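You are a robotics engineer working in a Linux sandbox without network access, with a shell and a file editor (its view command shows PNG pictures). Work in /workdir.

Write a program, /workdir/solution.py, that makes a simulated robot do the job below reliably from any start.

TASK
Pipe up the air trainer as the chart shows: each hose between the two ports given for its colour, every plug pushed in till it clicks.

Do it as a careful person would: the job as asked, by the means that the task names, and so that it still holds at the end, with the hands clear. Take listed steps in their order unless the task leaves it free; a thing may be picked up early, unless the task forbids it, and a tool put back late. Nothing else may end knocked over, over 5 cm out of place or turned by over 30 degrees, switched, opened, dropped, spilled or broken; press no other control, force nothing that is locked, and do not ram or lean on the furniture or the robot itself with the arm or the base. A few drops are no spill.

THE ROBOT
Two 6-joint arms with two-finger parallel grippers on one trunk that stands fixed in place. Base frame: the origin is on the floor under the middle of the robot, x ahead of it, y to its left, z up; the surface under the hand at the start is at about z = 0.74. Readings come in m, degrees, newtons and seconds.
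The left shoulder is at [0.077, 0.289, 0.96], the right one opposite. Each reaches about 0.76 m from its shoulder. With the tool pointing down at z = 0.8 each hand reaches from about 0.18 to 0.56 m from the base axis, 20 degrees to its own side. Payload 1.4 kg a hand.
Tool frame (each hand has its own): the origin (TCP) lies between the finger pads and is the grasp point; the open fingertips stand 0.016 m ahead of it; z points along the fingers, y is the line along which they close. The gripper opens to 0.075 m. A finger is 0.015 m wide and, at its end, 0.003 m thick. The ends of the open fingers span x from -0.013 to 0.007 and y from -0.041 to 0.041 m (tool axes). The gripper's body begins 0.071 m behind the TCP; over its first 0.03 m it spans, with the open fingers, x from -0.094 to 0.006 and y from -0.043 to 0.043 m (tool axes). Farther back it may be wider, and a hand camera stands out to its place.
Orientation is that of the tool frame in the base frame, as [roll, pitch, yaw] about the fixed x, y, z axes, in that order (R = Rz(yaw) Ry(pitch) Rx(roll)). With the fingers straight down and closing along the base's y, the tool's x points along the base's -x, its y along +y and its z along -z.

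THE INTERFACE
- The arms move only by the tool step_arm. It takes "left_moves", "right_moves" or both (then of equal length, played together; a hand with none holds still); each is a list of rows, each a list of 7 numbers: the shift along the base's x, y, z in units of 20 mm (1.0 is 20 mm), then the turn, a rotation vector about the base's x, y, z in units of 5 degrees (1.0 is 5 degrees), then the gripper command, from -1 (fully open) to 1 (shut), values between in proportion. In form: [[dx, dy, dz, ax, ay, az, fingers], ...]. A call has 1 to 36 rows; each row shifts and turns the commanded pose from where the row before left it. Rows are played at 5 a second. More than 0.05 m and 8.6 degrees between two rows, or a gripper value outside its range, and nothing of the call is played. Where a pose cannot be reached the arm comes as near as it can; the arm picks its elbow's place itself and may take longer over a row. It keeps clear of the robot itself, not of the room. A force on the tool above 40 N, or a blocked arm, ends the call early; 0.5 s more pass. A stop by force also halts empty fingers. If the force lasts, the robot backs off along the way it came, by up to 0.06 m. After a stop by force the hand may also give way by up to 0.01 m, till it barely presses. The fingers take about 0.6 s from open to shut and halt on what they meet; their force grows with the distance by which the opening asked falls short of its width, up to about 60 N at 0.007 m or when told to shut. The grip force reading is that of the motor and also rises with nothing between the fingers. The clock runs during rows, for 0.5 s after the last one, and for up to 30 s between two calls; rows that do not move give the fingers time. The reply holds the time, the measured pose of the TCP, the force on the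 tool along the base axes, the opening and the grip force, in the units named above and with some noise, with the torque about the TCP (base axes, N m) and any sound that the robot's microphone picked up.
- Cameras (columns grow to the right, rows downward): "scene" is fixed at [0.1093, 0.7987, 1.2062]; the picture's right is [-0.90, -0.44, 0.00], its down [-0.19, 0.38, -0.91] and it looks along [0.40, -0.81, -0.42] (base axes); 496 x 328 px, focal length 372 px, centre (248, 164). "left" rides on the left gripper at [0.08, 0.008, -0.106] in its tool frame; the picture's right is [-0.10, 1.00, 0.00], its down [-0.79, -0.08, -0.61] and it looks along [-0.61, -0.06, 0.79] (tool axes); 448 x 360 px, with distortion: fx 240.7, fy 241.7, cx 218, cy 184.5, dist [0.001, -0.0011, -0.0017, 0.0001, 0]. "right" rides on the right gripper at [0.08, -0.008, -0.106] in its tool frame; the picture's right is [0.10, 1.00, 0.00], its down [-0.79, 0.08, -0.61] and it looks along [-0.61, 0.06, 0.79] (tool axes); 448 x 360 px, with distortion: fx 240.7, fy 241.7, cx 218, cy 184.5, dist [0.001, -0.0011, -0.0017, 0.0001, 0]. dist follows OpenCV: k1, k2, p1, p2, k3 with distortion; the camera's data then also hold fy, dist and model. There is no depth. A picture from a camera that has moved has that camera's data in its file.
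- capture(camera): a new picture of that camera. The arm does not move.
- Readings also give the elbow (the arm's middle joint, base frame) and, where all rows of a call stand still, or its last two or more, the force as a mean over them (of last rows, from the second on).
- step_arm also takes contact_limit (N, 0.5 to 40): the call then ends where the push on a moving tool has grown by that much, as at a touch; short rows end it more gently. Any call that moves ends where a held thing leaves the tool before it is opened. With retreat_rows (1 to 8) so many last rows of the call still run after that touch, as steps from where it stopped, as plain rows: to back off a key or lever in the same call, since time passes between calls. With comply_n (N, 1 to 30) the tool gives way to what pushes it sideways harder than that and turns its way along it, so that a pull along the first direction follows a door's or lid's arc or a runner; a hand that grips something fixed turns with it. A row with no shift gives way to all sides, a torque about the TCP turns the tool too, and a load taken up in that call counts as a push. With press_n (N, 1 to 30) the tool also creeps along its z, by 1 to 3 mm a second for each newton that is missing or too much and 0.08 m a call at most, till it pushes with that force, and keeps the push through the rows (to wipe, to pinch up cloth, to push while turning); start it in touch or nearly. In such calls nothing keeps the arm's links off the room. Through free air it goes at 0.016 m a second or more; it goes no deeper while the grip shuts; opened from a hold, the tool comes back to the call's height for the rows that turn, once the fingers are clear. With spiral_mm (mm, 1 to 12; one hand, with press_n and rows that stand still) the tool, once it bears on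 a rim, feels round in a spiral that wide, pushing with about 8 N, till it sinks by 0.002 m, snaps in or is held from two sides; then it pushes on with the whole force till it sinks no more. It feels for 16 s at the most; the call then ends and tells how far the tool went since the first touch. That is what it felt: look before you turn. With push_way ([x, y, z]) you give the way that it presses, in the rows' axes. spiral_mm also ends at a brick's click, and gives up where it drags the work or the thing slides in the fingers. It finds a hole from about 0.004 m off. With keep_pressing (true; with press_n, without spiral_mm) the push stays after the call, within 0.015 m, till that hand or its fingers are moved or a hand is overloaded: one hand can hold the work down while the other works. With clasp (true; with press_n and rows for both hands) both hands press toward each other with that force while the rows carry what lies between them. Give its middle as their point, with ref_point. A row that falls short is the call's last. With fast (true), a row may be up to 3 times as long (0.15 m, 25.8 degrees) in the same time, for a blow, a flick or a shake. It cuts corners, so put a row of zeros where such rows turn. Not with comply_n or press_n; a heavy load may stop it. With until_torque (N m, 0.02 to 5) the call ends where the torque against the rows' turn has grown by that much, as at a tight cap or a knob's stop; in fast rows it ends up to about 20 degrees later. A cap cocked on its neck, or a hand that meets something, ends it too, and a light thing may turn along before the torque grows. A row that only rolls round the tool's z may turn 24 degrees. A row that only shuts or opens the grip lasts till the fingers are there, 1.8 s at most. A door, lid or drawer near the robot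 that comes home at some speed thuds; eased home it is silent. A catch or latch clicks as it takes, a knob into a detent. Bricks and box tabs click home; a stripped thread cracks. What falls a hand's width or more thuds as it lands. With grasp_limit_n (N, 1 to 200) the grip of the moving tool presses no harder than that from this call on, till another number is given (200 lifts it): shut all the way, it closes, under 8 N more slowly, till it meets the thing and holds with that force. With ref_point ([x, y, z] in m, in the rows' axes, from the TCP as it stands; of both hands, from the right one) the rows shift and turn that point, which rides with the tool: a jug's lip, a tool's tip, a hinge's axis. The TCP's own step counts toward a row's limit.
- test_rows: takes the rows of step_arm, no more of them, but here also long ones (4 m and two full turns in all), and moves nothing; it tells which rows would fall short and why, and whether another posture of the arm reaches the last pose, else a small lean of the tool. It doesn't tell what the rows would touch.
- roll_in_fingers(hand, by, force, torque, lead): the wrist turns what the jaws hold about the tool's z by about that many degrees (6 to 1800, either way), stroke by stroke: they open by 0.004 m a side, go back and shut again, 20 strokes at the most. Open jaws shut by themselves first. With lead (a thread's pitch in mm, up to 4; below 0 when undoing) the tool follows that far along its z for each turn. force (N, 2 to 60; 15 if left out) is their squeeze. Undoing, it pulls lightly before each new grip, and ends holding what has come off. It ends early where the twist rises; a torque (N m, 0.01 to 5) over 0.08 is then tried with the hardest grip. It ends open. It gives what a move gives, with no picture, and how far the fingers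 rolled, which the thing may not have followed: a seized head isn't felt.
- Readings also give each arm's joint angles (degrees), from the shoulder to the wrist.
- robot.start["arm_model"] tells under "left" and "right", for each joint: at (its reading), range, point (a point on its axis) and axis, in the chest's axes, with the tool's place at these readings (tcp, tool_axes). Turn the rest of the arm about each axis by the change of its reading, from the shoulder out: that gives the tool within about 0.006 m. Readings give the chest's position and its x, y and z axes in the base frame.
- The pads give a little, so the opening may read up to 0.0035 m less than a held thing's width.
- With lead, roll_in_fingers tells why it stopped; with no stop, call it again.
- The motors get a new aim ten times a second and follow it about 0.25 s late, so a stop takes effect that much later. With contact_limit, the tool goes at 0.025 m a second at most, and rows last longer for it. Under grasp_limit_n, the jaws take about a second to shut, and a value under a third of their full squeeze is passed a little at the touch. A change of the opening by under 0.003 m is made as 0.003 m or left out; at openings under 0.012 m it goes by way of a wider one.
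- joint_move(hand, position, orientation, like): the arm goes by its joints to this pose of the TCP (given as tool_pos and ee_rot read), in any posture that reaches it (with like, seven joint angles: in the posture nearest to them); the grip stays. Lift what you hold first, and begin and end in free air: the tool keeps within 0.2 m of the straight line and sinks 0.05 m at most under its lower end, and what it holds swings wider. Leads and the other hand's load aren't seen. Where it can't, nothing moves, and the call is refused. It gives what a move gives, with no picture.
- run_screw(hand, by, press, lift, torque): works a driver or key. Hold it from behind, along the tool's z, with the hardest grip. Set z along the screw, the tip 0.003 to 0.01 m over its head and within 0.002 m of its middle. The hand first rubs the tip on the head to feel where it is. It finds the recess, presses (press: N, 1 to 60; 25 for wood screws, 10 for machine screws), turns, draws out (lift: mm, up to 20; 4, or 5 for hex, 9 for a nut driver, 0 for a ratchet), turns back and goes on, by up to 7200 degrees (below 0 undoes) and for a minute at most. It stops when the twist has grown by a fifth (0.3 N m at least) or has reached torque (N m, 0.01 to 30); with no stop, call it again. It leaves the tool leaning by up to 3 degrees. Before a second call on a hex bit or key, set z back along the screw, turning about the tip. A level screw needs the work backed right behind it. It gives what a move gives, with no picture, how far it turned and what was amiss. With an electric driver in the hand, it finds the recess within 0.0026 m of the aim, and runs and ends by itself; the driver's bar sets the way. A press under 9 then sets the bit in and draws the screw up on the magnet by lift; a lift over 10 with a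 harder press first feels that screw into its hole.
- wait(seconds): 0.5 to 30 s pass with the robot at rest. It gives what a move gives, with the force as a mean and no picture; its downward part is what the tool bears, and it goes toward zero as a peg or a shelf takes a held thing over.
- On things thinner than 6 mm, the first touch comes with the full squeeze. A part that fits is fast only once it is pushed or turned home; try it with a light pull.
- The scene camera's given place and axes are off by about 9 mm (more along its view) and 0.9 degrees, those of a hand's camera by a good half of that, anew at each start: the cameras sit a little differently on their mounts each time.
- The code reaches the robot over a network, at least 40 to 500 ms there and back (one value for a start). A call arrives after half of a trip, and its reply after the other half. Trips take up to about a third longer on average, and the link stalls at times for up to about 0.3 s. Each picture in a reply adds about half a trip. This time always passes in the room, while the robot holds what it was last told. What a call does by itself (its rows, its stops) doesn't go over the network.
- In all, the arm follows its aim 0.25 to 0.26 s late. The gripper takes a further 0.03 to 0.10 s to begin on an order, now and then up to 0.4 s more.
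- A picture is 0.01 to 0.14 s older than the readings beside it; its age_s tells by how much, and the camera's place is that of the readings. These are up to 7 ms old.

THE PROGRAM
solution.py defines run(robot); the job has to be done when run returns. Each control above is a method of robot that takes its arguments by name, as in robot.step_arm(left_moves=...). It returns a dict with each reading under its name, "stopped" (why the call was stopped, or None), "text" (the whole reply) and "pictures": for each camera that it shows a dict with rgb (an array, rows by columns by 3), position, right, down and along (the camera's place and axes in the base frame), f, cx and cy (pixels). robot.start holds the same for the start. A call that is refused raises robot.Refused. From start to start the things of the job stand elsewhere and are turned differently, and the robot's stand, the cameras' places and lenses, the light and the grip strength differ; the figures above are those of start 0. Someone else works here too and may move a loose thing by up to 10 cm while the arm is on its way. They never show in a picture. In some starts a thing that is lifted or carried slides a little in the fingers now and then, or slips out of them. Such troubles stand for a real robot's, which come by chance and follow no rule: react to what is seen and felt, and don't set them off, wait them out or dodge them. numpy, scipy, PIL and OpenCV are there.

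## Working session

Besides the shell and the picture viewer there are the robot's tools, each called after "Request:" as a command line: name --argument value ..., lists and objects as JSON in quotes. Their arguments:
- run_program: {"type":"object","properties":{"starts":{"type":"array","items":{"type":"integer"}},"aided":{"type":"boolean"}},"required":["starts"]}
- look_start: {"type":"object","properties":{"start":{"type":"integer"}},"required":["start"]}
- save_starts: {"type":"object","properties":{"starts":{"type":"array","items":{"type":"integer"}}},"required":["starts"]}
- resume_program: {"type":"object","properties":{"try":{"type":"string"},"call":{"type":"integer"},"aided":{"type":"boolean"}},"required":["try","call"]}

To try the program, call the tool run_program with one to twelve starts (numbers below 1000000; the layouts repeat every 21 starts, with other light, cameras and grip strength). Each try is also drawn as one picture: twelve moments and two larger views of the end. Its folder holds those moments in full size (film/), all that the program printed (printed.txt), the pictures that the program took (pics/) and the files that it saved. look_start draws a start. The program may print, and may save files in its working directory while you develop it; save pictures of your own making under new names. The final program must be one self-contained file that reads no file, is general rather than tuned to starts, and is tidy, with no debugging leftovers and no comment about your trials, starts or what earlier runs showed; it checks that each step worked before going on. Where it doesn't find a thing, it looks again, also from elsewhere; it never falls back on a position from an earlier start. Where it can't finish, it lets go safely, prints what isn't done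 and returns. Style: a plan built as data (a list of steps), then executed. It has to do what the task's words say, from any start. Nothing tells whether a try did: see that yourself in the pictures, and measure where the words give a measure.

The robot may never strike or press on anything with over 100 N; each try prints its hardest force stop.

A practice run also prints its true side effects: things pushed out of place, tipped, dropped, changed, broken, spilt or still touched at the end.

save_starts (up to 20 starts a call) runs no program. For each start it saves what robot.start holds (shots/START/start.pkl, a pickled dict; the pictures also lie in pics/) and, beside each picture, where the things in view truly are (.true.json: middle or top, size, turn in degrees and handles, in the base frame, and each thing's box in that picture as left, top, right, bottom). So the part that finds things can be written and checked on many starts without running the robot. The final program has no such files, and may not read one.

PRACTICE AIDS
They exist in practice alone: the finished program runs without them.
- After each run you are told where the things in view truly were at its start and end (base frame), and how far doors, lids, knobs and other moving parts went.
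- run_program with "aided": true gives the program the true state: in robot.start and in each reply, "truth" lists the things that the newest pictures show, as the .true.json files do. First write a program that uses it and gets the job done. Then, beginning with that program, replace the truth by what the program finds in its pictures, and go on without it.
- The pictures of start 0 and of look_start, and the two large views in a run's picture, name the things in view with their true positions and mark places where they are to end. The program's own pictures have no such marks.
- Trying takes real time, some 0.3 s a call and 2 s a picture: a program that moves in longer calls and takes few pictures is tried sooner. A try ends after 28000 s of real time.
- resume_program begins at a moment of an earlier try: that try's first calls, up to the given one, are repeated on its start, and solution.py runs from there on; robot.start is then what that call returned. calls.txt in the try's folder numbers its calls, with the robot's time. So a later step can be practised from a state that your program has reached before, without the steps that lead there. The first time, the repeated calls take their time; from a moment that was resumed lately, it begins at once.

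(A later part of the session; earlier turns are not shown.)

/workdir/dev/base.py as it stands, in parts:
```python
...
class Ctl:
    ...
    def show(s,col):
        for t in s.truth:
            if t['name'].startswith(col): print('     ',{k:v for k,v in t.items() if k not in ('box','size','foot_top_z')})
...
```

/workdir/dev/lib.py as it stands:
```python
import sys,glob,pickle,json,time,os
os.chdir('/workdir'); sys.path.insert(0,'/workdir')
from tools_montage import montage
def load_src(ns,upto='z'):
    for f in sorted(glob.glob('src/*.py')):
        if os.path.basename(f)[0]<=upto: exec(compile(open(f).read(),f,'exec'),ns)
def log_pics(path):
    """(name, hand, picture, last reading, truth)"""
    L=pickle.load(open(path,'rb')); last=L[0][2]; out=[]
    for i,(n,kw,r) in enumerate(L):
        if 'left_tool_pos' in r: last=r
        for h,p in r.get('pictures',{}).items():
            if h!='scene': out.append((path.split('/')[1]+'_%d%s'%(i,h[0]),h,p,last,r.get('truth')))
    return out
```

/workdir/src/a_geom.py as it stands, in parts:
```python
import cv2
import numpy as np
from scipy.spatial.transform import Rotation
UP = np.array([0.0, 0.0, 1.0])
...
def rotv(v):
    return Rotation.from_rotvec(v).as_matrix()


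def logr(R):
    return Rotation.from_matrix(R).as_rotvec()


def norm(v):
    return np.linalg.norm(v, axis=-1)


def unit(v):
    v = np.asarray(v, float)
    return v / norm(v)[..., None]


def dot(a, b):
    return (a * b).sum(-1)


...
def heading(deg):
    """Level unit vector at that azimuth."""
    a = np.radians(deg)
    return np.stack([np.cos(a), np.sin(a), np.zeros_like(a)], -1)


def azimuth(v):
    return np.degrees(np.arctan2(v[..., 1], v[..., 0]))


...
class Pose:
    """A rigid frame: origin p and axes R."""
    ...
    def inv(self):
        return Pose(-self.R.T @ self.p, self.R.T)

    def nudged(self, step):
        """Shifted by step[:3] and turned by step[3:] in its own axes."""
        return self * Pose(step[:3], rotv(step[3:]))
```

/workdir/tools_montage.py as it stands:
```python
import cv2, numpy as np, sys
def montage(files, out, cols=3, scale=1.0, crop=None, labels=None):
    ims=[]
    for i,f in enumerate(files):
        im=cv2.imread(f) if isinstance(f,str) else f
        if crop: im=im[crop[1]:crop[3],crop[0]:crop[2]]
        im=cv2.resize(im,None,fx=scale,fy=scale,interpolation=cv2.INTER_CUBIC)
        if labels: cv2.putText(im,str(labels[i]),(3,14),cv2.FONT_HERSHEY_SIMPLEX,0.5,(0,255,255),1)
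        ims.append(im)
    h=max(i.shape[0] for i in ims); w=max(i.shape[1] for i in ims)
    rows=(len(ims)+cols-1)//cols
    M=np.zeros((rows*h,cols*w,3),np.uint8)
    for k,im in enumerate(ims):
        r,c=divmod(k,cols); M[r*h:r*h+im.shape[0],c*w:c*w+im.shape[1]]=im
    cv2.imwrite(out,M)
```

```bash
cd /workdir; cat > src/c_view.py <<'E'

# ---------------------------------------------------------------- pictures

class View:
    """A white-balanced picture from a hand's camera, with its lens."""

    def __init__(self, picture, gap):
        rgb = picture["rgb"].astype(np.float32)
        upper = rgb[:len(rgb) // 2].reshape(-1, 3)
        grey = upper[(upper.mean(1) > 60) & (upper.max(1) < 245) & (np.ptp(upper, axis=1) < 0.45 * upper.mean(1))]
        self.rgb = rgb * np.float32(145 / np.median(grey, axis=0) if len(grey) > 500 else 1)
        self.size = np.array(rgb.shape[1::-1])
        self.focal = np.array([picture["f"], picture.get("fy", picture["f"])])
        self.centre = np.array([picture["cx"], picture["cy"]])
        self.dist = picture.get("dist", [0] * 5)
        axes = np.array([picture["right"], picture["down"], picture["along"]]).T
        self.stated = Pose(picture["position"], Rotation.from_matrix(axes).as_matrix())
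        self.gap = gap

    def _bend(self, xy):
        k1, k2, p1, p2, k3 = self.dist
        x, y = xy[..., 0], xy[..., 1]
        r = x * x + y * y
        radial = r * (k1 + r * (k2 + r * k3))
        return np.stack([x * radial + 2 * p1 * x * y + p2 * (r + 2 * x * x),
                         y * radial + 2 * p2 * x * y + p1 * (r + 2 * y * y)], -1)

    def pixels(self, points):
        """Where points given in the camera's frame show."""
        xy = points[..., :2] / np.maximum(points[..., 2:], 0.005)
        return (xy + self._bend(np.clip(xy, -1.5, 1.5))) * self.focal + self.centre

    def rays(self, uv):
        xy = (np.asarray(uv, float) - self.centre) / self.focal
        return np.concatenate([xy - self._bend(xy), np.ones_like(xy[..., :1])], -1)

    def shows(self, uv, margin=3):
        """Whether these pixels lie in the picture and not behind the hand's own fingers."""
        x, y = np.moveaxis((uv - self.centre) / self.focal, -1, 0)
        aside = np.abs(x) - self.gap * 3.4
        hidden = (y > -0.15) & (aside < 0.08 + 0.75 * (y + 0.15)) & ((aside > -0.06) | (y > 0.4))
        return np.all((uv > margin) & (uv < self.size - 1 - margin), -1) & ~hidden


def sample(image, uv):
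    """The image's values at a two-dimensional array of pixel positions."""
    uv = np.float32(uv)
    return cv2.remap(image, uv[..., 0], uv[..., 1], cv2.INTER_LINEAR)


def box(x0, x1, y0, y1):
    return np.array([[x0, y0], [x1, y0], [x1, y1], [x0, y1]], float)


def disc(x, y, radius, sides=16):
    return heading(np.arange(sides) * 360 / sides)[:, :2] * radius + [x, y]


class Shape:
    """A thing made of upright prisms, whose pose in a camera's frame is found from its outlines.

    A part is (outline, bottom, top in mm, its value in the feature image, whether its edges are looked for).
    """

    def __init__(self, parts, background):
        self.planes, self.bounds, edges = [], [], []
        for index, (outline, z0, z1, _, wanted) in enumerate(parts):
            low, high = (np.c_[outline, np.full(len(outline), z)] / 1000 for z in (z0, z1))
            sides = unit(np.cross(np.roll(low, -1, 0) - low, UP))
            self.planes.append(np.r_[np.c_[sides, dot(sides, low)], [[0, 0, 1, z1 / 1000], [0, 0, -1, -z0 / 1000]]])
            self.bounds.append([low.min(0), high.max(0)])
            for i in range(len(outline) if wanted else 0):
                for a, b, face in ((low[i - 1], low[i], -UP), (high[i - 1], high[i], UP), (low[i], high[i], sides[i])):
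                    n = round(norm(b - a) / (0.0015 if len(outline) > 4 else 0.004))
                    edges += [np.r_[a + (b - a) * (k + 0.5) / n, unit(b - a), sides[i - 1], face, index]
                              for k in range(n)]
        edges = np.array(edges)
        self.points, self.along, self.face1, self.face2 = np.split(edges[:, :12], 4, 1)
        self.part = edges[:, 12].astype(int)
        self.values = np.array([part[3] for part in parts] + [background], float)

    def first_hit(self, origin, rays):
        """Index of the part that each ray meets first, -1 for none."""
        best, hit = np.full(len(rays), np.inf), np.full(len(rays), -1)
        for index, planes in enumerate(self.planes):
            slope = rays @ planes[:, :3].T + 1e-12
            t = (planes[:, 3] - planes[:, :3] @ origin) / slope
            enter, leave = np.where(slope < 0, t, 0).max(1), np.where(slope > 0, t, np.inf).min(1)
            nearer = (enter < leave) & (enter < best)
            best[nearer], hit[nearer] = enter[nearer], index
        return hit

    def outline(self, view, pose):
        """Visible outline points, their pixels, their outward normals there and the step in value across them."""
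        eye, local = pose.inv().p, pose(self.points)
        uv = view.pixels(local)
        rim = dot(self.face1, self.points - eye) * dot(self.face2, self.points - eye) < 0
        keep = np.flatnonzero(rim & (local[:, 2] > 0.03) & view.shows(uv))
        points, uv = self.points[keep], uv[keep]
        normal = unit(view.pixels(pose(points + 1e-4 * self.along[keep])) - uv)[:, ::-1] * [1, -1]
        outward = view.pixels(pose(points + 1e-4 * (self.face1 + self.face2)[keep])) - uv
        normal *= np.sign(dot(normal, outward))[:, None]
        inner, outer = (self.first_hit(eye, view.rays(uv + normal * d) @ pose.R) for d in (-0.7, 1.5))
        step = self.values[outer] - self.values[inner]
        good = (inner == self.part[keep]) & (norm(step) > 50)
        return points[good], uv[good], normal[good], unit(step[good])

    def search(self, view, image, pose, reach):
        """The few poses, turned about the camera by up to reach pixels, that best lay the outlines on edges."""
        _, uv, normal, step = (a[::2] for a in self.outline(view, pose))
        if len(uv) < 20:
            return []
        smooth = cv2.GaussianBlur(image, (0, 0), 2.0)
        slopes = np.dstack([cv2.Sobel(smooth, cv2.CV_32F, *d) / 8 for d in ((1, 0), (0, 1))])
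        slopes /= 6 + norm(slopes)[..., None]
        wanted = np.c_[step * normal[:, :1], step * normal[:, 1:]]
        turns = np.arange(-reach, reach + 1, 3) / view.focal[0]
        grid = np.array([[a, b, c] for a in turns for b in turns for c in np.radians([-5, -2.5, 0, 2.5, 5])])
        score = dot(sample(slopes, view.pixels(view.rays(uv) @ rotv(-grid))), wanted).sum(1)
        found = []
        for _ in range(3):
            best = grid[score.argmax()]
            found.append(Pose(np.zeros(3), rotv(best)) * pose)
            score[norm((grid - best)[:, :2]) < 0.04] = -np.inf
        return found

    def refine(self, view, image, pose, spread, reaches=(8, 6, 4, 3, 2, 2)):
        """Pulls the outlines onto the image's edges; spread tells how far each of the six freedoms may be off."""
        prior, stiffness = pose, np.diag(1 / np.square(spread))
        for reach in reaches:
            points, uv, normal, step = self.outline(view, pose)
            if len(points) < 12:
                return Fit(pose, 0.0, 0, np.diag(np.square(spread)))
            t = np.arange(-reach - 1.5, reach + 1.6, 0.5)
            profile = dot(np.atleast_3d(sample(image, uv[:, None] + normal[:, None] * t[:, None])), step[:, None])
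            slope, t = profile[:, 4:] - profile[:, :-4], t[2:-2]
            peaks = (slope[:, 1:-1] >= slope[:, :-2]) & (slope[:, 1:-1] > slope[:, 2:])
            worth = peaks * np.tanh(slope[:, 1:-1] / 45) * np.exp(-0.5 * (t[1:-1] / reach) ** 2)
            k = worth.argmax(1) + 1
            a, b, c = (slope[np.arange(len(k)), k + d] for d in (-1, 0, 1))
            offset = t[k] + 0.25 * np.clip((c - a) / np.maximum(2 * b - a - c, 1e-6), -1, 1)
            weight = np.where(worth.max(1) > 0.2, np.tanh(b / 45), 0)
            J = np.array([dot(view.pixels(pose.nudged(e * 1e-5)(points)) - uv, normal) / 1e-5 for e in np.eye(6)]).T
            move = np.zeros(6)
            for _ in range(5):
                w = weight / (1 + ((offset - J @ move) / (0.3 * reach)) ** 2) ** 2
                information = J.T * w @ J + stiffness
                move = np.linalg.solve(information, J.T * w @ offset - stiffness @ prior.offset_to(pose))
            pose = pose.nudged(move)
        fits = (np.abs(offset - J @ move) < 1) & (weight > 0.3)
        return Fit(pose, fits.mean(), int(fits.sum()), np.linalg.inv(information))


Fit = namedtuple("Fit", "pose share count covariance")

E
python3 - <<'E'
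s=open('src/a_geom.py').read()
s=s.replace("import cv2\n","from collections import namedtuple\n\nimport cv2\n")
s=s.rstrip()+'''

    def offset_to(self, other):
        """The step that nudges this frame onto the other."""
        return np.r_[self.R.T @ (other.p - self.p), logr(self.R.T @ other.R)]

'''
open('src/a_geom.py','w').write(s)
E
cat > src/d_board.py <<'E'

# ---------------------------------------------------------------- the trainer

# Its own frame: the origin is on the table under the plate's middle, x points to the rear, y to the supply.
PORTS = {name: np.array([x, y, 62]) / 1000 for name, (x, y) in {
    "supply A": (45, 170), "supply B": (-45, 170), "button IN": (-55, 85), "button OUT": (-55, -5),
    "cylinder IN": (-55, -85), "main valve PILOT": (50, 20), "main valve IN": (50, -35),
    "main valve OUT": (50, -90)}.items()}
BUTTON = np.array([-55, 40, 62]) / 1000


def contrasts(rgb):
    """Brightness, blueness and greenness."""
    return np.float32(rgb) @ np.float32([[0.33, 0.33, 0.33], [-0.7, -0.3, 1.0], [-0.7, 1.0, -0.3]]).T


def trainer_shape():
    black, dark, grey, metal, white = contrasts(np.outer([27, 60, 140, 172, 240], np.ones(3)))
    navy, collar, teal, copper = contrasts([(15, 35, 120), (45, 95, 205), (45, 190, 150), (190, 100, 50)])
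    parts = [(box(-100, 100, -225, 225), 0, 18, metal, False),
             (box(-69, -41, -176, -101.5), 24, 50, metal, False),
             (box(-71.5, -38.5, -189.7, -175.5), 18, 51.5, black, True),
             (box(43, 57, -132, -110.5), 31, 45, copper, False),
             (disc(-55, 40, 14.5), 51.5, 60.5, grey, False), (disc(-55, 40, 10), 60.5, 61.8, teal, True),
             (disc(0, 170, 14), 51.5, 58.4, dark, False), (disc(0, 170, 13.2), 58.4, 58.5, white, True)]
    parts += [(box(x - 3.3, x + 3.3, -225, 225), 18, 18.05, dark, True) for x in (-50, 0, 50)]
    for block in ([-77.5, 77.5, 150.4, 189.6], [-73.5, -36.5, -23.5, 103.5],
                  [31.5, 68.5, -110.5, 40.5], [-73.5, -36.5, -101.5, -68.5]):
        parts += [(box(*np.add(block, [-4, 4, -4, 4])), 18, 25.2, navy, True), (box(*block), 25.2, 51.5, black, True)]
    for x, y, z in np.array(list(PORTS.values())) * 1000:
        parts += [(disc(x, y, 7.8, 8), 51.5, z - 4, dark, False), (disc(x, y, 7.6), z - 4, z, collar, True)]
    return Shape(parts, grey)


TRAINER = trainer_shape()


def fit_trainer(view, guesses, reach):
    """The trainer's pose in the camera's frame, sought near the guesses; None if it does not show well."""
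    image = cv2.GaussianBlur(contrasts(view.rgb), (0, 0), 0.6)
    fits = [TRAINER.refine(view, image, pose, [0.03] * 3 + [0.08] * 3)
            for guess in guesses for pose in TRAINER.search(view, image, guess, reach)]
    return max((fit for fit in fits if fit.share > 0.6 and fit.count > 90),
               key=lambda fit: fit.share * fit.count ** 0.5, default=None)

E
cat > src/e_plug.py <<'E'

# ---------------------------------------------------------------- the plugs

# A plug's own frame: the origin is at its tip, z runs toward the hose; lying down, x points up.
STEM, SLEEVE_FROM, SLEEVE_TO, PLUG_LENGTH, PLUG_RADIUS = 0.015, 0.022, 0.042, 0.050, 0.007
PLUG = Shape([(disc(0, 0, 7), 15, 22, [0], False), (disc(0, 0, 7), 22, 42, [100], True),
              (disc(0, 0, 3), 42, 50, [100], False)], [0])
HUES = {"red": (3, 105), "yellow": (50, 125), "green": (134, 72), "blue": (-142, 95), "teal": (165, 95)}


def tint(rgb, colour):
    """How much of that colour each pixel has: about 1 on a plug's sleeve, 0 on anything else."""
    hue, strength = HUES[colour]
    chroma = rgb @ np.float32([[0.816, -0.408, -0.408], [0, 0.707, -0.707], [0, 0, 0]]).T @ rotv(UP * np.radians(hue))
    return np.float32(np.clip((chroma[..., 0] - 2 * np.maximum(np.abs(chroma[..., 1]) - 5, 0)) / strength, 0, 1.5))


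def lying(tip, az):
    """The frame of a level plug whose hose leaves toward that azimuth."""
    return Pose(tip, np.c_[UP, np.cross(heading(az), UP), heading(az)])


def lying_plugs(view, camera, colour, height):
    """Poses of the plugs of that colour whose axes lie level at about that height."""
    cell = 0.0015
    image = tint(view.rgb, colour)
    x, y = np.meshgrid(*(np.arange(-0.4, 0.4, cell) + camera.p[i] for i in (0, 1)))
    ground = np.dstack([x, y, np.full_like(x, height)])
    local = camera.inv()(ground)
    flat = np.minimum(sample(image, view.pixels(local)), 0.7) / 0.7 * (norm(local) < 2.2 * (camera.p[2] - height))
    blobs = cv2.GaussianBlur(flat, (0, 0), 0.004 / cell)
    peaks = (blobs == cv2.dilate(blobs, np.ones((13, 13)))) & (blobs > 0.55)
    # (along, across, weight): coloured sleeve and hose, nothing coloured beside them or on the metal end
    marks = np.array([(s, w, 1 / 9) for s in (-7, 0, 7) for w in (-4, 0, 4)] + [(s, 0, 1 / 8) for s in (13, 17)]
                     + [(s, w, -1 / 8) for s in (-7, 0, 7) for w in (-11, 11)] + [(15, w, -1 / 8) for w in (-7, 7)]
                     + [(s, w, -1 / 8) for s in (-14, -18) for w in (-3, 0, 3)])
    turns = np.arange(0, 360, 6.0)
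    offsets = (marks[:, :1] * heading(turns)[:, None] + marks[:, 1:2] * heading(turns + 90)[:, None]) / 1000
    found = []
    for row, column in np.argwhere(peaks):
        score = sample(flat, offsets[..., :2] / cell + [column, row]) @ marks[:, 2]
        az = turns[score.argmax()]
        if score.max() < 0.55:
            continue
        guess = lying(ground[row, column] - heading(az) * (SLEEVE_FROM + SLEEVE_TO) / 2, az)
        fit = PLUG.refine(view, cv2.GaussianBlur(image, (0, 0), 0.6) * 150, camera.inv() * guess,
                          [0.001, 0.01, 0.01, 0.3, 0.02, 0.001], (4, 3, 2, 2))
        if fit.share > 0.6 and fit.count > 20:
            found.append((camera * fit.pose, score.max(), fit.share, fit.count))
    return found

E
cat > dev/t_plug.py <<'E'
from lib import *
load_src(globals(),'e')
for f in sorted(glob.glob('runs/012*/log.pkl'))+['runs/004_start0/log.pkl']:
    P=log_pics(f); y0=[t for t in P[0][4] if 'button' in t['name']][0]['centre'][1]-0.04
    B=Pose([0.53,y0,0.74],np.eye(3)); TR={}
    for x in P:
        for t in x[4] or []:
            if t['name'].endswith('plug'): TR[(t['name'].split()[0],round(t['centre'][1],2))]=t
    for n,h,p,last,tr in P:
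        if n.endswith(('8l','9r','11l','12r')): continue
        v=View(p,last[h+'_opening']); t0=time.time()
        fit=fit_trainer(v,[v.stated.inv()*B],48)
        cam=B*fit.pose.inv() if fit and fit.count>200 else v.stated
        s=''
        for c in ('blue','green','red','yellow'):
            T=[t for k,t in TR.items() if k[0]==c]; hit=set()
            for pose,sc,sh,cnt in lying_plugs(v,cam,c,0.747):
                m=pose([0,0,0.025]); d=[norm(m-t['centre']) for t in T] or [1]; i=int(np.argmin(d))
                if d[i]<0.025:
                    hit.add(i); e=pose.R.T@(m-T[i]['centre'])*1e3
                    s+=' %s(%.0f,%.0f,%.0f°|%.2f %.2f)'%(c[0],e[1],e[2],(azimuth(pose.R[:,2])-T[i]['yaw']-90+180)%360-180,sc,sh)
                else: s+=' FALSE %s%s %.2f %.2f'%(c[0],m[:2].round(2),sc,sh)
            for i,t in enumerate(T):
                if i not in hit and v.shows(v.pixels(cam.inv()(np.array(t['centre']))),10): s+=' MISS %s %.2f'%(c[0],norm(cam.p-t['centre'])/(cam.p[2]-.747))
        print(n,fit and fit.count,s)
E
cd dev; time python3 t_plug.py
```

```text
012_start1_0r 569  FALSE b[0.52 0.02] 0.60 0.64 FALSE b[0.53 0.32] 0.65 0.69 g(-1,0,-5°|1.00 0.94) r(0,-0,1°|0.84 0.97) MISS r 1.24 y(3,-1,9°|0.59 0.86) y(1,-0,5°|0.66 0.92)
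012_start1_0l 792  FALSE b[0.63 0.27] 0.82 0.97 b(-1,1,-1°|1.00 0.97) b(-2,0,-3°|0.87 0.97) g(0,1,-1°|1.18 1.00) g(-0,0,-2°|1.23 0.97)
012_start1_2l 961  FALSE b[0.63 0.01] 0.82 0.65 FALSE b[0.51 0.05] 0.75 0.64 FALSE b[0.63 0.08] 0.79 0.67 FALSE b[0.51 0.16] 0.62 0.65 b(0,1,-2°|1.19 1.00) b(-1,1,-1°|1.10 1.00) g(0,1,-1°|1.18 0.97) g(0,1,-0°|1.24 1.00)
012_start1_3r 415  FALSE b[0.63 0.06] 0.65 0.66 r(0,-1,-1°|1.13 1.00) r(-0,-1,-1°|1.12 0.97) MISS y 1.25 MISS y 1.29
012_start1_5l 1097  FALSE b[ 0.63 -0.03] 0.71 0.61 FALSE b[ 0.49 -0.03] 0.59 0.69
012_start1_6r 1069  FALSE b[0.62 0.04] 0.72 0.96 FALSE b[0.49 0.05] 0.62 0.64 FALSE b[0.62 0.11] 0.67 0.64 FALSE b[0.62 0.18] 0.66 0.63 y(-0,1,0°|1.08 0.97)
012_start13_0r 499  FALSE b[ 0.52 -0.03] 0.56 0.69 MISS g 1.88 y(-1,-0,1°|0.96 1.00) MISS y 1.31
012_start13_0l 383  b(-0,-2,3°|1.17 1.00) b(-0,-1,0°|1.16 1.00) g(1,2,-8°|1.00 0.62)
012_start13_2l 887  FALSE b[0.63 0.02] 0.66 0.68 FALSE b[0.63 0.2 ] 0.63 0.64 b(-0,-0,1°|1.21 1.00) b(0,0,-0°|1.21 0.97) MISS g 1.25
012_start13_3r 613  FALSE b[0.63 0.  ] 0.68 0.69 FALSE b[0.5  0.02] 0.77 0.63 y(-0,-0,1°|1.08 1.00) y(-0,0,-0°|1.07 0.97)
012_start13_5l 1165  FALSE b[ 0.62 -0.1 ] 0.73 0.66 FALSE b[ 0.63 -0.03] 0.69 0.64 FALSE b[0.62 0.22] 0.57 0.65 g(1,1,2°|1.24 0.81) MISS r 2.35 MISS r 2.16
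012_start13_6r 1044  FALSE b[0.62 0.12] 0.71 0.64 MISS g 2.14 r(0,1,1°|1.14 0.94) r(1,1,2°|1.12 0.95)
012_start19_0r 716  FALSE b[ 0.51 -0.02] 0.56 0.65 FALSE b[0.51 0.17] 0.76 0.61 FALSE b[0.52 0.28] 0.71 0.85 r(-0,1,0°|1.19 0.97) r(-0,1,2°|1.16 1.00) y(-1,1,4°|1.09 0.94) y(-1,1,-0°|0.90 1.00)
012_start19_0l 837  FALSE b[ 0.51 -0.07] 0.80 0.73 FALSE b[0.62 0.22] 0.81 0.69 b(-1,1,-1°|1.22 1.00) b(-1,1,-3°|1.23 0.89) g(-0,-0,-4°|1.18 0.94) g(-1,0,-3°|1.17 0.97) r(0,1,1°|1.00 0.94)
012_start19_2l 951  FALSE b[ 0.51 -0.01] 0.80 0.66 FALSE b[0.63 0.02] 0.82 0.66 FALSE b[0.51 0.1 ] 0.75 0.70 FALSE b[0.62 0.2 ] 0.79 0.66 b(-0,1,-0°|1.24 1.00) b(-1,0,-1°|1.23 1.00) g(1,-0,2°|1.22 0.97) g(0,-0,-3°|1.18 1.00)
012_start19_3r 547  FALSE b[0.63 0.01] 0.82 0.66 FALSE b[0.63 0.08] 0.58 0.86 r(0,1,-0°|1.16 0.98) r(0,1,2°|1.06 0.98) y(-1,0,0°|1.07 0.97) y(-1,1,0°|0.95 0.97)
012_start19_5l 1161  FALSE b[ 0.62 -0.09] 0.72 0.65 FALSE r[ 0.42 -0.14] 0.84 0.79
012_start19_6r 1048  FALSE b[0.62 0.05] 0.65 0.61 FALSE b[0.62 0.13] 0.67 0.80
012_start3_0r 835  FALSE b[ 0.64 -0.13] 0.78 0.92 FALSE b[0.51 0.08] 0.75 0.65 MISS g 1.96 MISS g 1.82 r(-0,0,-1°|1.13 0.97) r(-0,1,1°|1.19 1.00) y(-1,1,-0°|0.58 0.97) y(-1,1,-2°|0.71 1.00)
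012_start3_0l 327  FALSE b[0.53 0.06] 0.77 0.72 b(-1,1,-3°|1.13 1.00)
012_start3_2l 455  FALSE b[0.5  0.04] 0.72 0.67 FALSE b[0.63 0.08] 0.69 0.69 FALSE b[0.52 0.08] 0.63 0.64 FALSE b[0.46 0.09] 0.67 0.62 b(-1,0,-2°|1.19 1.00) b(-1,1,-0°|1.19 1.00) g(0,0,-1°|1.18 1.00) g(1,1,2°|1.15 0.97)
012_start3_3r 882  FALSE b[ 0.63 -0.11] 0.68 0.69 FALSE b[ 0.51 -0.11] 0.56 0.62 FALSE b[ 0.63 -0.05] 0.71 0.67 FALSE b[ 0.51 -0.01] 0.71 0.61 FALSE b[0.63 0.02] 0.72 0.68 r(-0,1,2°|1.18 0.97) r(-1,1,-0°|1.21 0.97) y(-2,1,-2°|0.79 1.00) y(-1,1,-2°|0.83 1.00)
012_start3_5l 1135  FALSE b[ 0.63 -0.15] 0.67 0.66 FALSE b[ 0.5  -0.11] 0.63 0.68 FALSE b[ 0.63 -0.08] 0.67 0.64 g(0,1,-1°|1.19 1.00) g(0,1,-1°|1.18 0.97)
012_start3_6r 1068  FALSE b[0.51 0.19] 0.61 0.79 FALSE b[0.62 0.19] 0.64 0.76 g(1,1,-1°|0.69 0.80) MISS g 2.03
012_start4_0r 605  FALSE b[ 0.51 -0.08] 0.59 0.78 FALSE b[0.47 0.11] 0.65 0.63 FALSE b[0.52 0.22] 0.71 0.72 g(1,0,3°|1.07 1.00) g(-1,1,0°|1.01 1.00) r(-1,-0,-2°|0.99 0.97) y(-1,0,-1°|1.09 1.00) y(-1,-1,2°|1.06 1.00)
012_start4_0l 648  FALSE b[0.51 0.08] 0.64 0.62 g(-0,1,-1°|1.20 1.00) g(-1,1,-1°|1.20 0.97) MISS r 1.74 MISS r 1.87
012_start4_2l 639  FALSE b[0.63 0.13] 0.64 0.65 FALSE b[0.52 0.13] 0.65 0.64 g(-0,1,-2°|1.12 1.00)
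012_start4_3r 778  FALSE b[ 0.63 -0.06] 0.69 0.69 FALSE b[ 0.5  -0.05] 0.79 0.64 FALSE b[0.63 0.01] 0.65 0.68 FALSE b[0.51 0.05] 0.76 0.65 FALSE b[0.64 0.09] 0.59 0.66 r(0,-1,1°|1.16 1.00) r(-0,0,-2°|1.11 1.00) y(-0,1,-1°|1.08 1.00) y(-0,0,2°|1.08 1.00)
012_start4_5l 1226  FALSE b[ 0.63 -0.16] 0.66 0.69 FALSE b[ 0.51 -0.15] 0.73 0.63 FALSE b[ 0.64 -0.09] 0.56 0.97 FALSE b[ 0.63 -0.02] 0.68 0.64 FALSE b[0.62 0.16] 0.64 0.63
012_start4_6r 1079  FALSE b[0.49 0.03] 0.63 0.69
012_start9_0r 648  FALSE b[ 0.51 -0.07] 0.59 0.63 FALSE b[0.51 0.13] 0.78 0.96 FALSE b[0.54 0.23] 0.62 0.60 g(-1,2,3°|0.80 0.73) r(0,0,4°|1.05 1.00) y(0,1,-2°|0.80 1.00) y(-0,-0,-3°|0.89 0.97)
012_start9_0l 741  FALSE b[ 0.52 -0.12] 0.74 0.85 FALSE b[0.51 0.07] 0.56 0.76 FALSE b[0.53 0.17] 0.66 0.76 b(0,2,4°|1.05 1.00) b(-0,1,2°|0.92 0.96) g(-1,0,-0°|1.19 0.97) g(-1,0,-2°|1.16 0.97) r(-2,-0,-18°|0.74 0.75)
012_start9_2l 633  FALSE b[0.51 0.04] 0.75 0.61 FALSE b[0.52 0.14] 0.60 0.64 FALSE b[0.63 0.14] 0.76 0.66 b(0,1,1°|1.23 1.00) b(0,0,-1°|1.22 1.00) g(-0,0,-1°|1.23 0.97) g(-0,0,0°|1.19 1.00)
012_start9_3r 753  FALSE b[ 0.63 -0.05] 0.71 0.63 FALSE b[0.63 0.01] 0.77 0.66 r(0,0,2°|1.16 0.95) r(-1,-0,-2°|1.17 0.97) y(1,-0,4°|0.97 0.94) y(0,-1,-0°|0.95 1.00)
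012_start9_5l 1193  FALSE b[ 0.62 -0.16] 0.73 0.78 FALSE b[ 0.63 -0.09] 0.76 0.68 FALSE b[0.62 0.17] 0.57 0.65 FALSE g[0.77 0.17] 0.82 0.85
012_start9_6r 1044  FALSE r[0.72 0.22] 0.62 0.74
004_start0_0r 677  FALSE b[0.52 0.22] 0.60 0.72 MISS g 1.65 MISS g 1.54 r(-0,1,2°|1.04 1.00) r(-0,1,5°|1.06 0.92) y(-2,1,-3°|0.90 1.00)
004_start0_0l 684  b(-0,1,0°|1.09 1.00) b(-1,1,-4°|1.02 0.87) g(-0,-0,-3°|1.10 0.93) g(-1,0,-1°|1.09 0.94)
004_start0_4l 785  FALSE b[ 0.51 -0.13] 0.78 0.65 b(-0,1,-4°|1.12 0.92) b(-0,0,0°|1.07 0.97) MISS g 1.22 MISS g 1.17
004_start0_7l 886  FALSE b[ 0.49 -0.13] 0.70 0.68 FALSE b[0.62 0.17] 0.62 0.69 b(0,0,3°|1.18 0.83) b(-0,0,2°|1.06 0.90) g(0,1,2°|1.20 0.95) g(-0,0,-0°|1.17 0.97)
004_start0_9l 751  FALSE b[ 0.63 -0.09] 0.69 0.65 g(0,1,-0°|1.20 0.79) g(-0,1,-1°|1.22 0.91)
004_start0_13l 952  FALSE b[ 0.5  -0.13] 0.56 0.64
004_start0_15l 598  MISS r 3.22
004_start0_17l 745  MISS r 5.75 MISS r 6.36 MISS y 7.14 MISS y 7.77
004_start0_19l 158  b(6,-3,-2°|1.19 0.97) b(4,-2,-4°|1.20 0.97) MISS g 1.12
004_start0_21l None  b(1,2,-2°|1.17 1.00) b(-0,4,-1°|1.12 1.00)
004_start0_24r 533  r(0,1,2°|1.21 0.84) r(-1,1,-3°|1.19 0.78)
004_start0_26r 593  FALSE b[0.49 0.14] 0.56 0.72 r(-0,1,-2°|1.16 0.97) r(-1,1,2°|1.16 0.84)
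004_start0_28r 803  MISS g 2.92
real	0m47.955s
user	0m43.124s
sys	0m5.413s
```

```bash
cd /workdir; cat > dev/t_v.py <<'E'
from lib import *
load_src(globals(),'e')
ims=[]
for f,k,c in [('runs/012_start1/log.pkl','_3r','yellow'),('runs/012_start3/log.pkl','_3r','yellow'),('runs/012_start13/log.pkl','_2l','green')]:
    for n,h,p,last,tr in log_pics(f):
        if n.endswith(k):
            v=View(p,last[h+'_opening']); im=np.clip(v.rgb,0,255).astype(np.uint8)[:,:,::-1].copy()
            yy,xx=np.mgrid[:360,:448]; m=v.shows(np.dstack([xx,yy]).astype(float)); im[~m,2]=np.maximum(im[~m,2],90)
            t=np.uint8(np.clip(tint(v.rgb,c)*200,0,255)); ims+=[im,np.dstack([t]*3)]
montage(ims,'tmp/m1.png',4,1.1)
E
cd dev; python3 t_v.py
```

```text
(no output)
```

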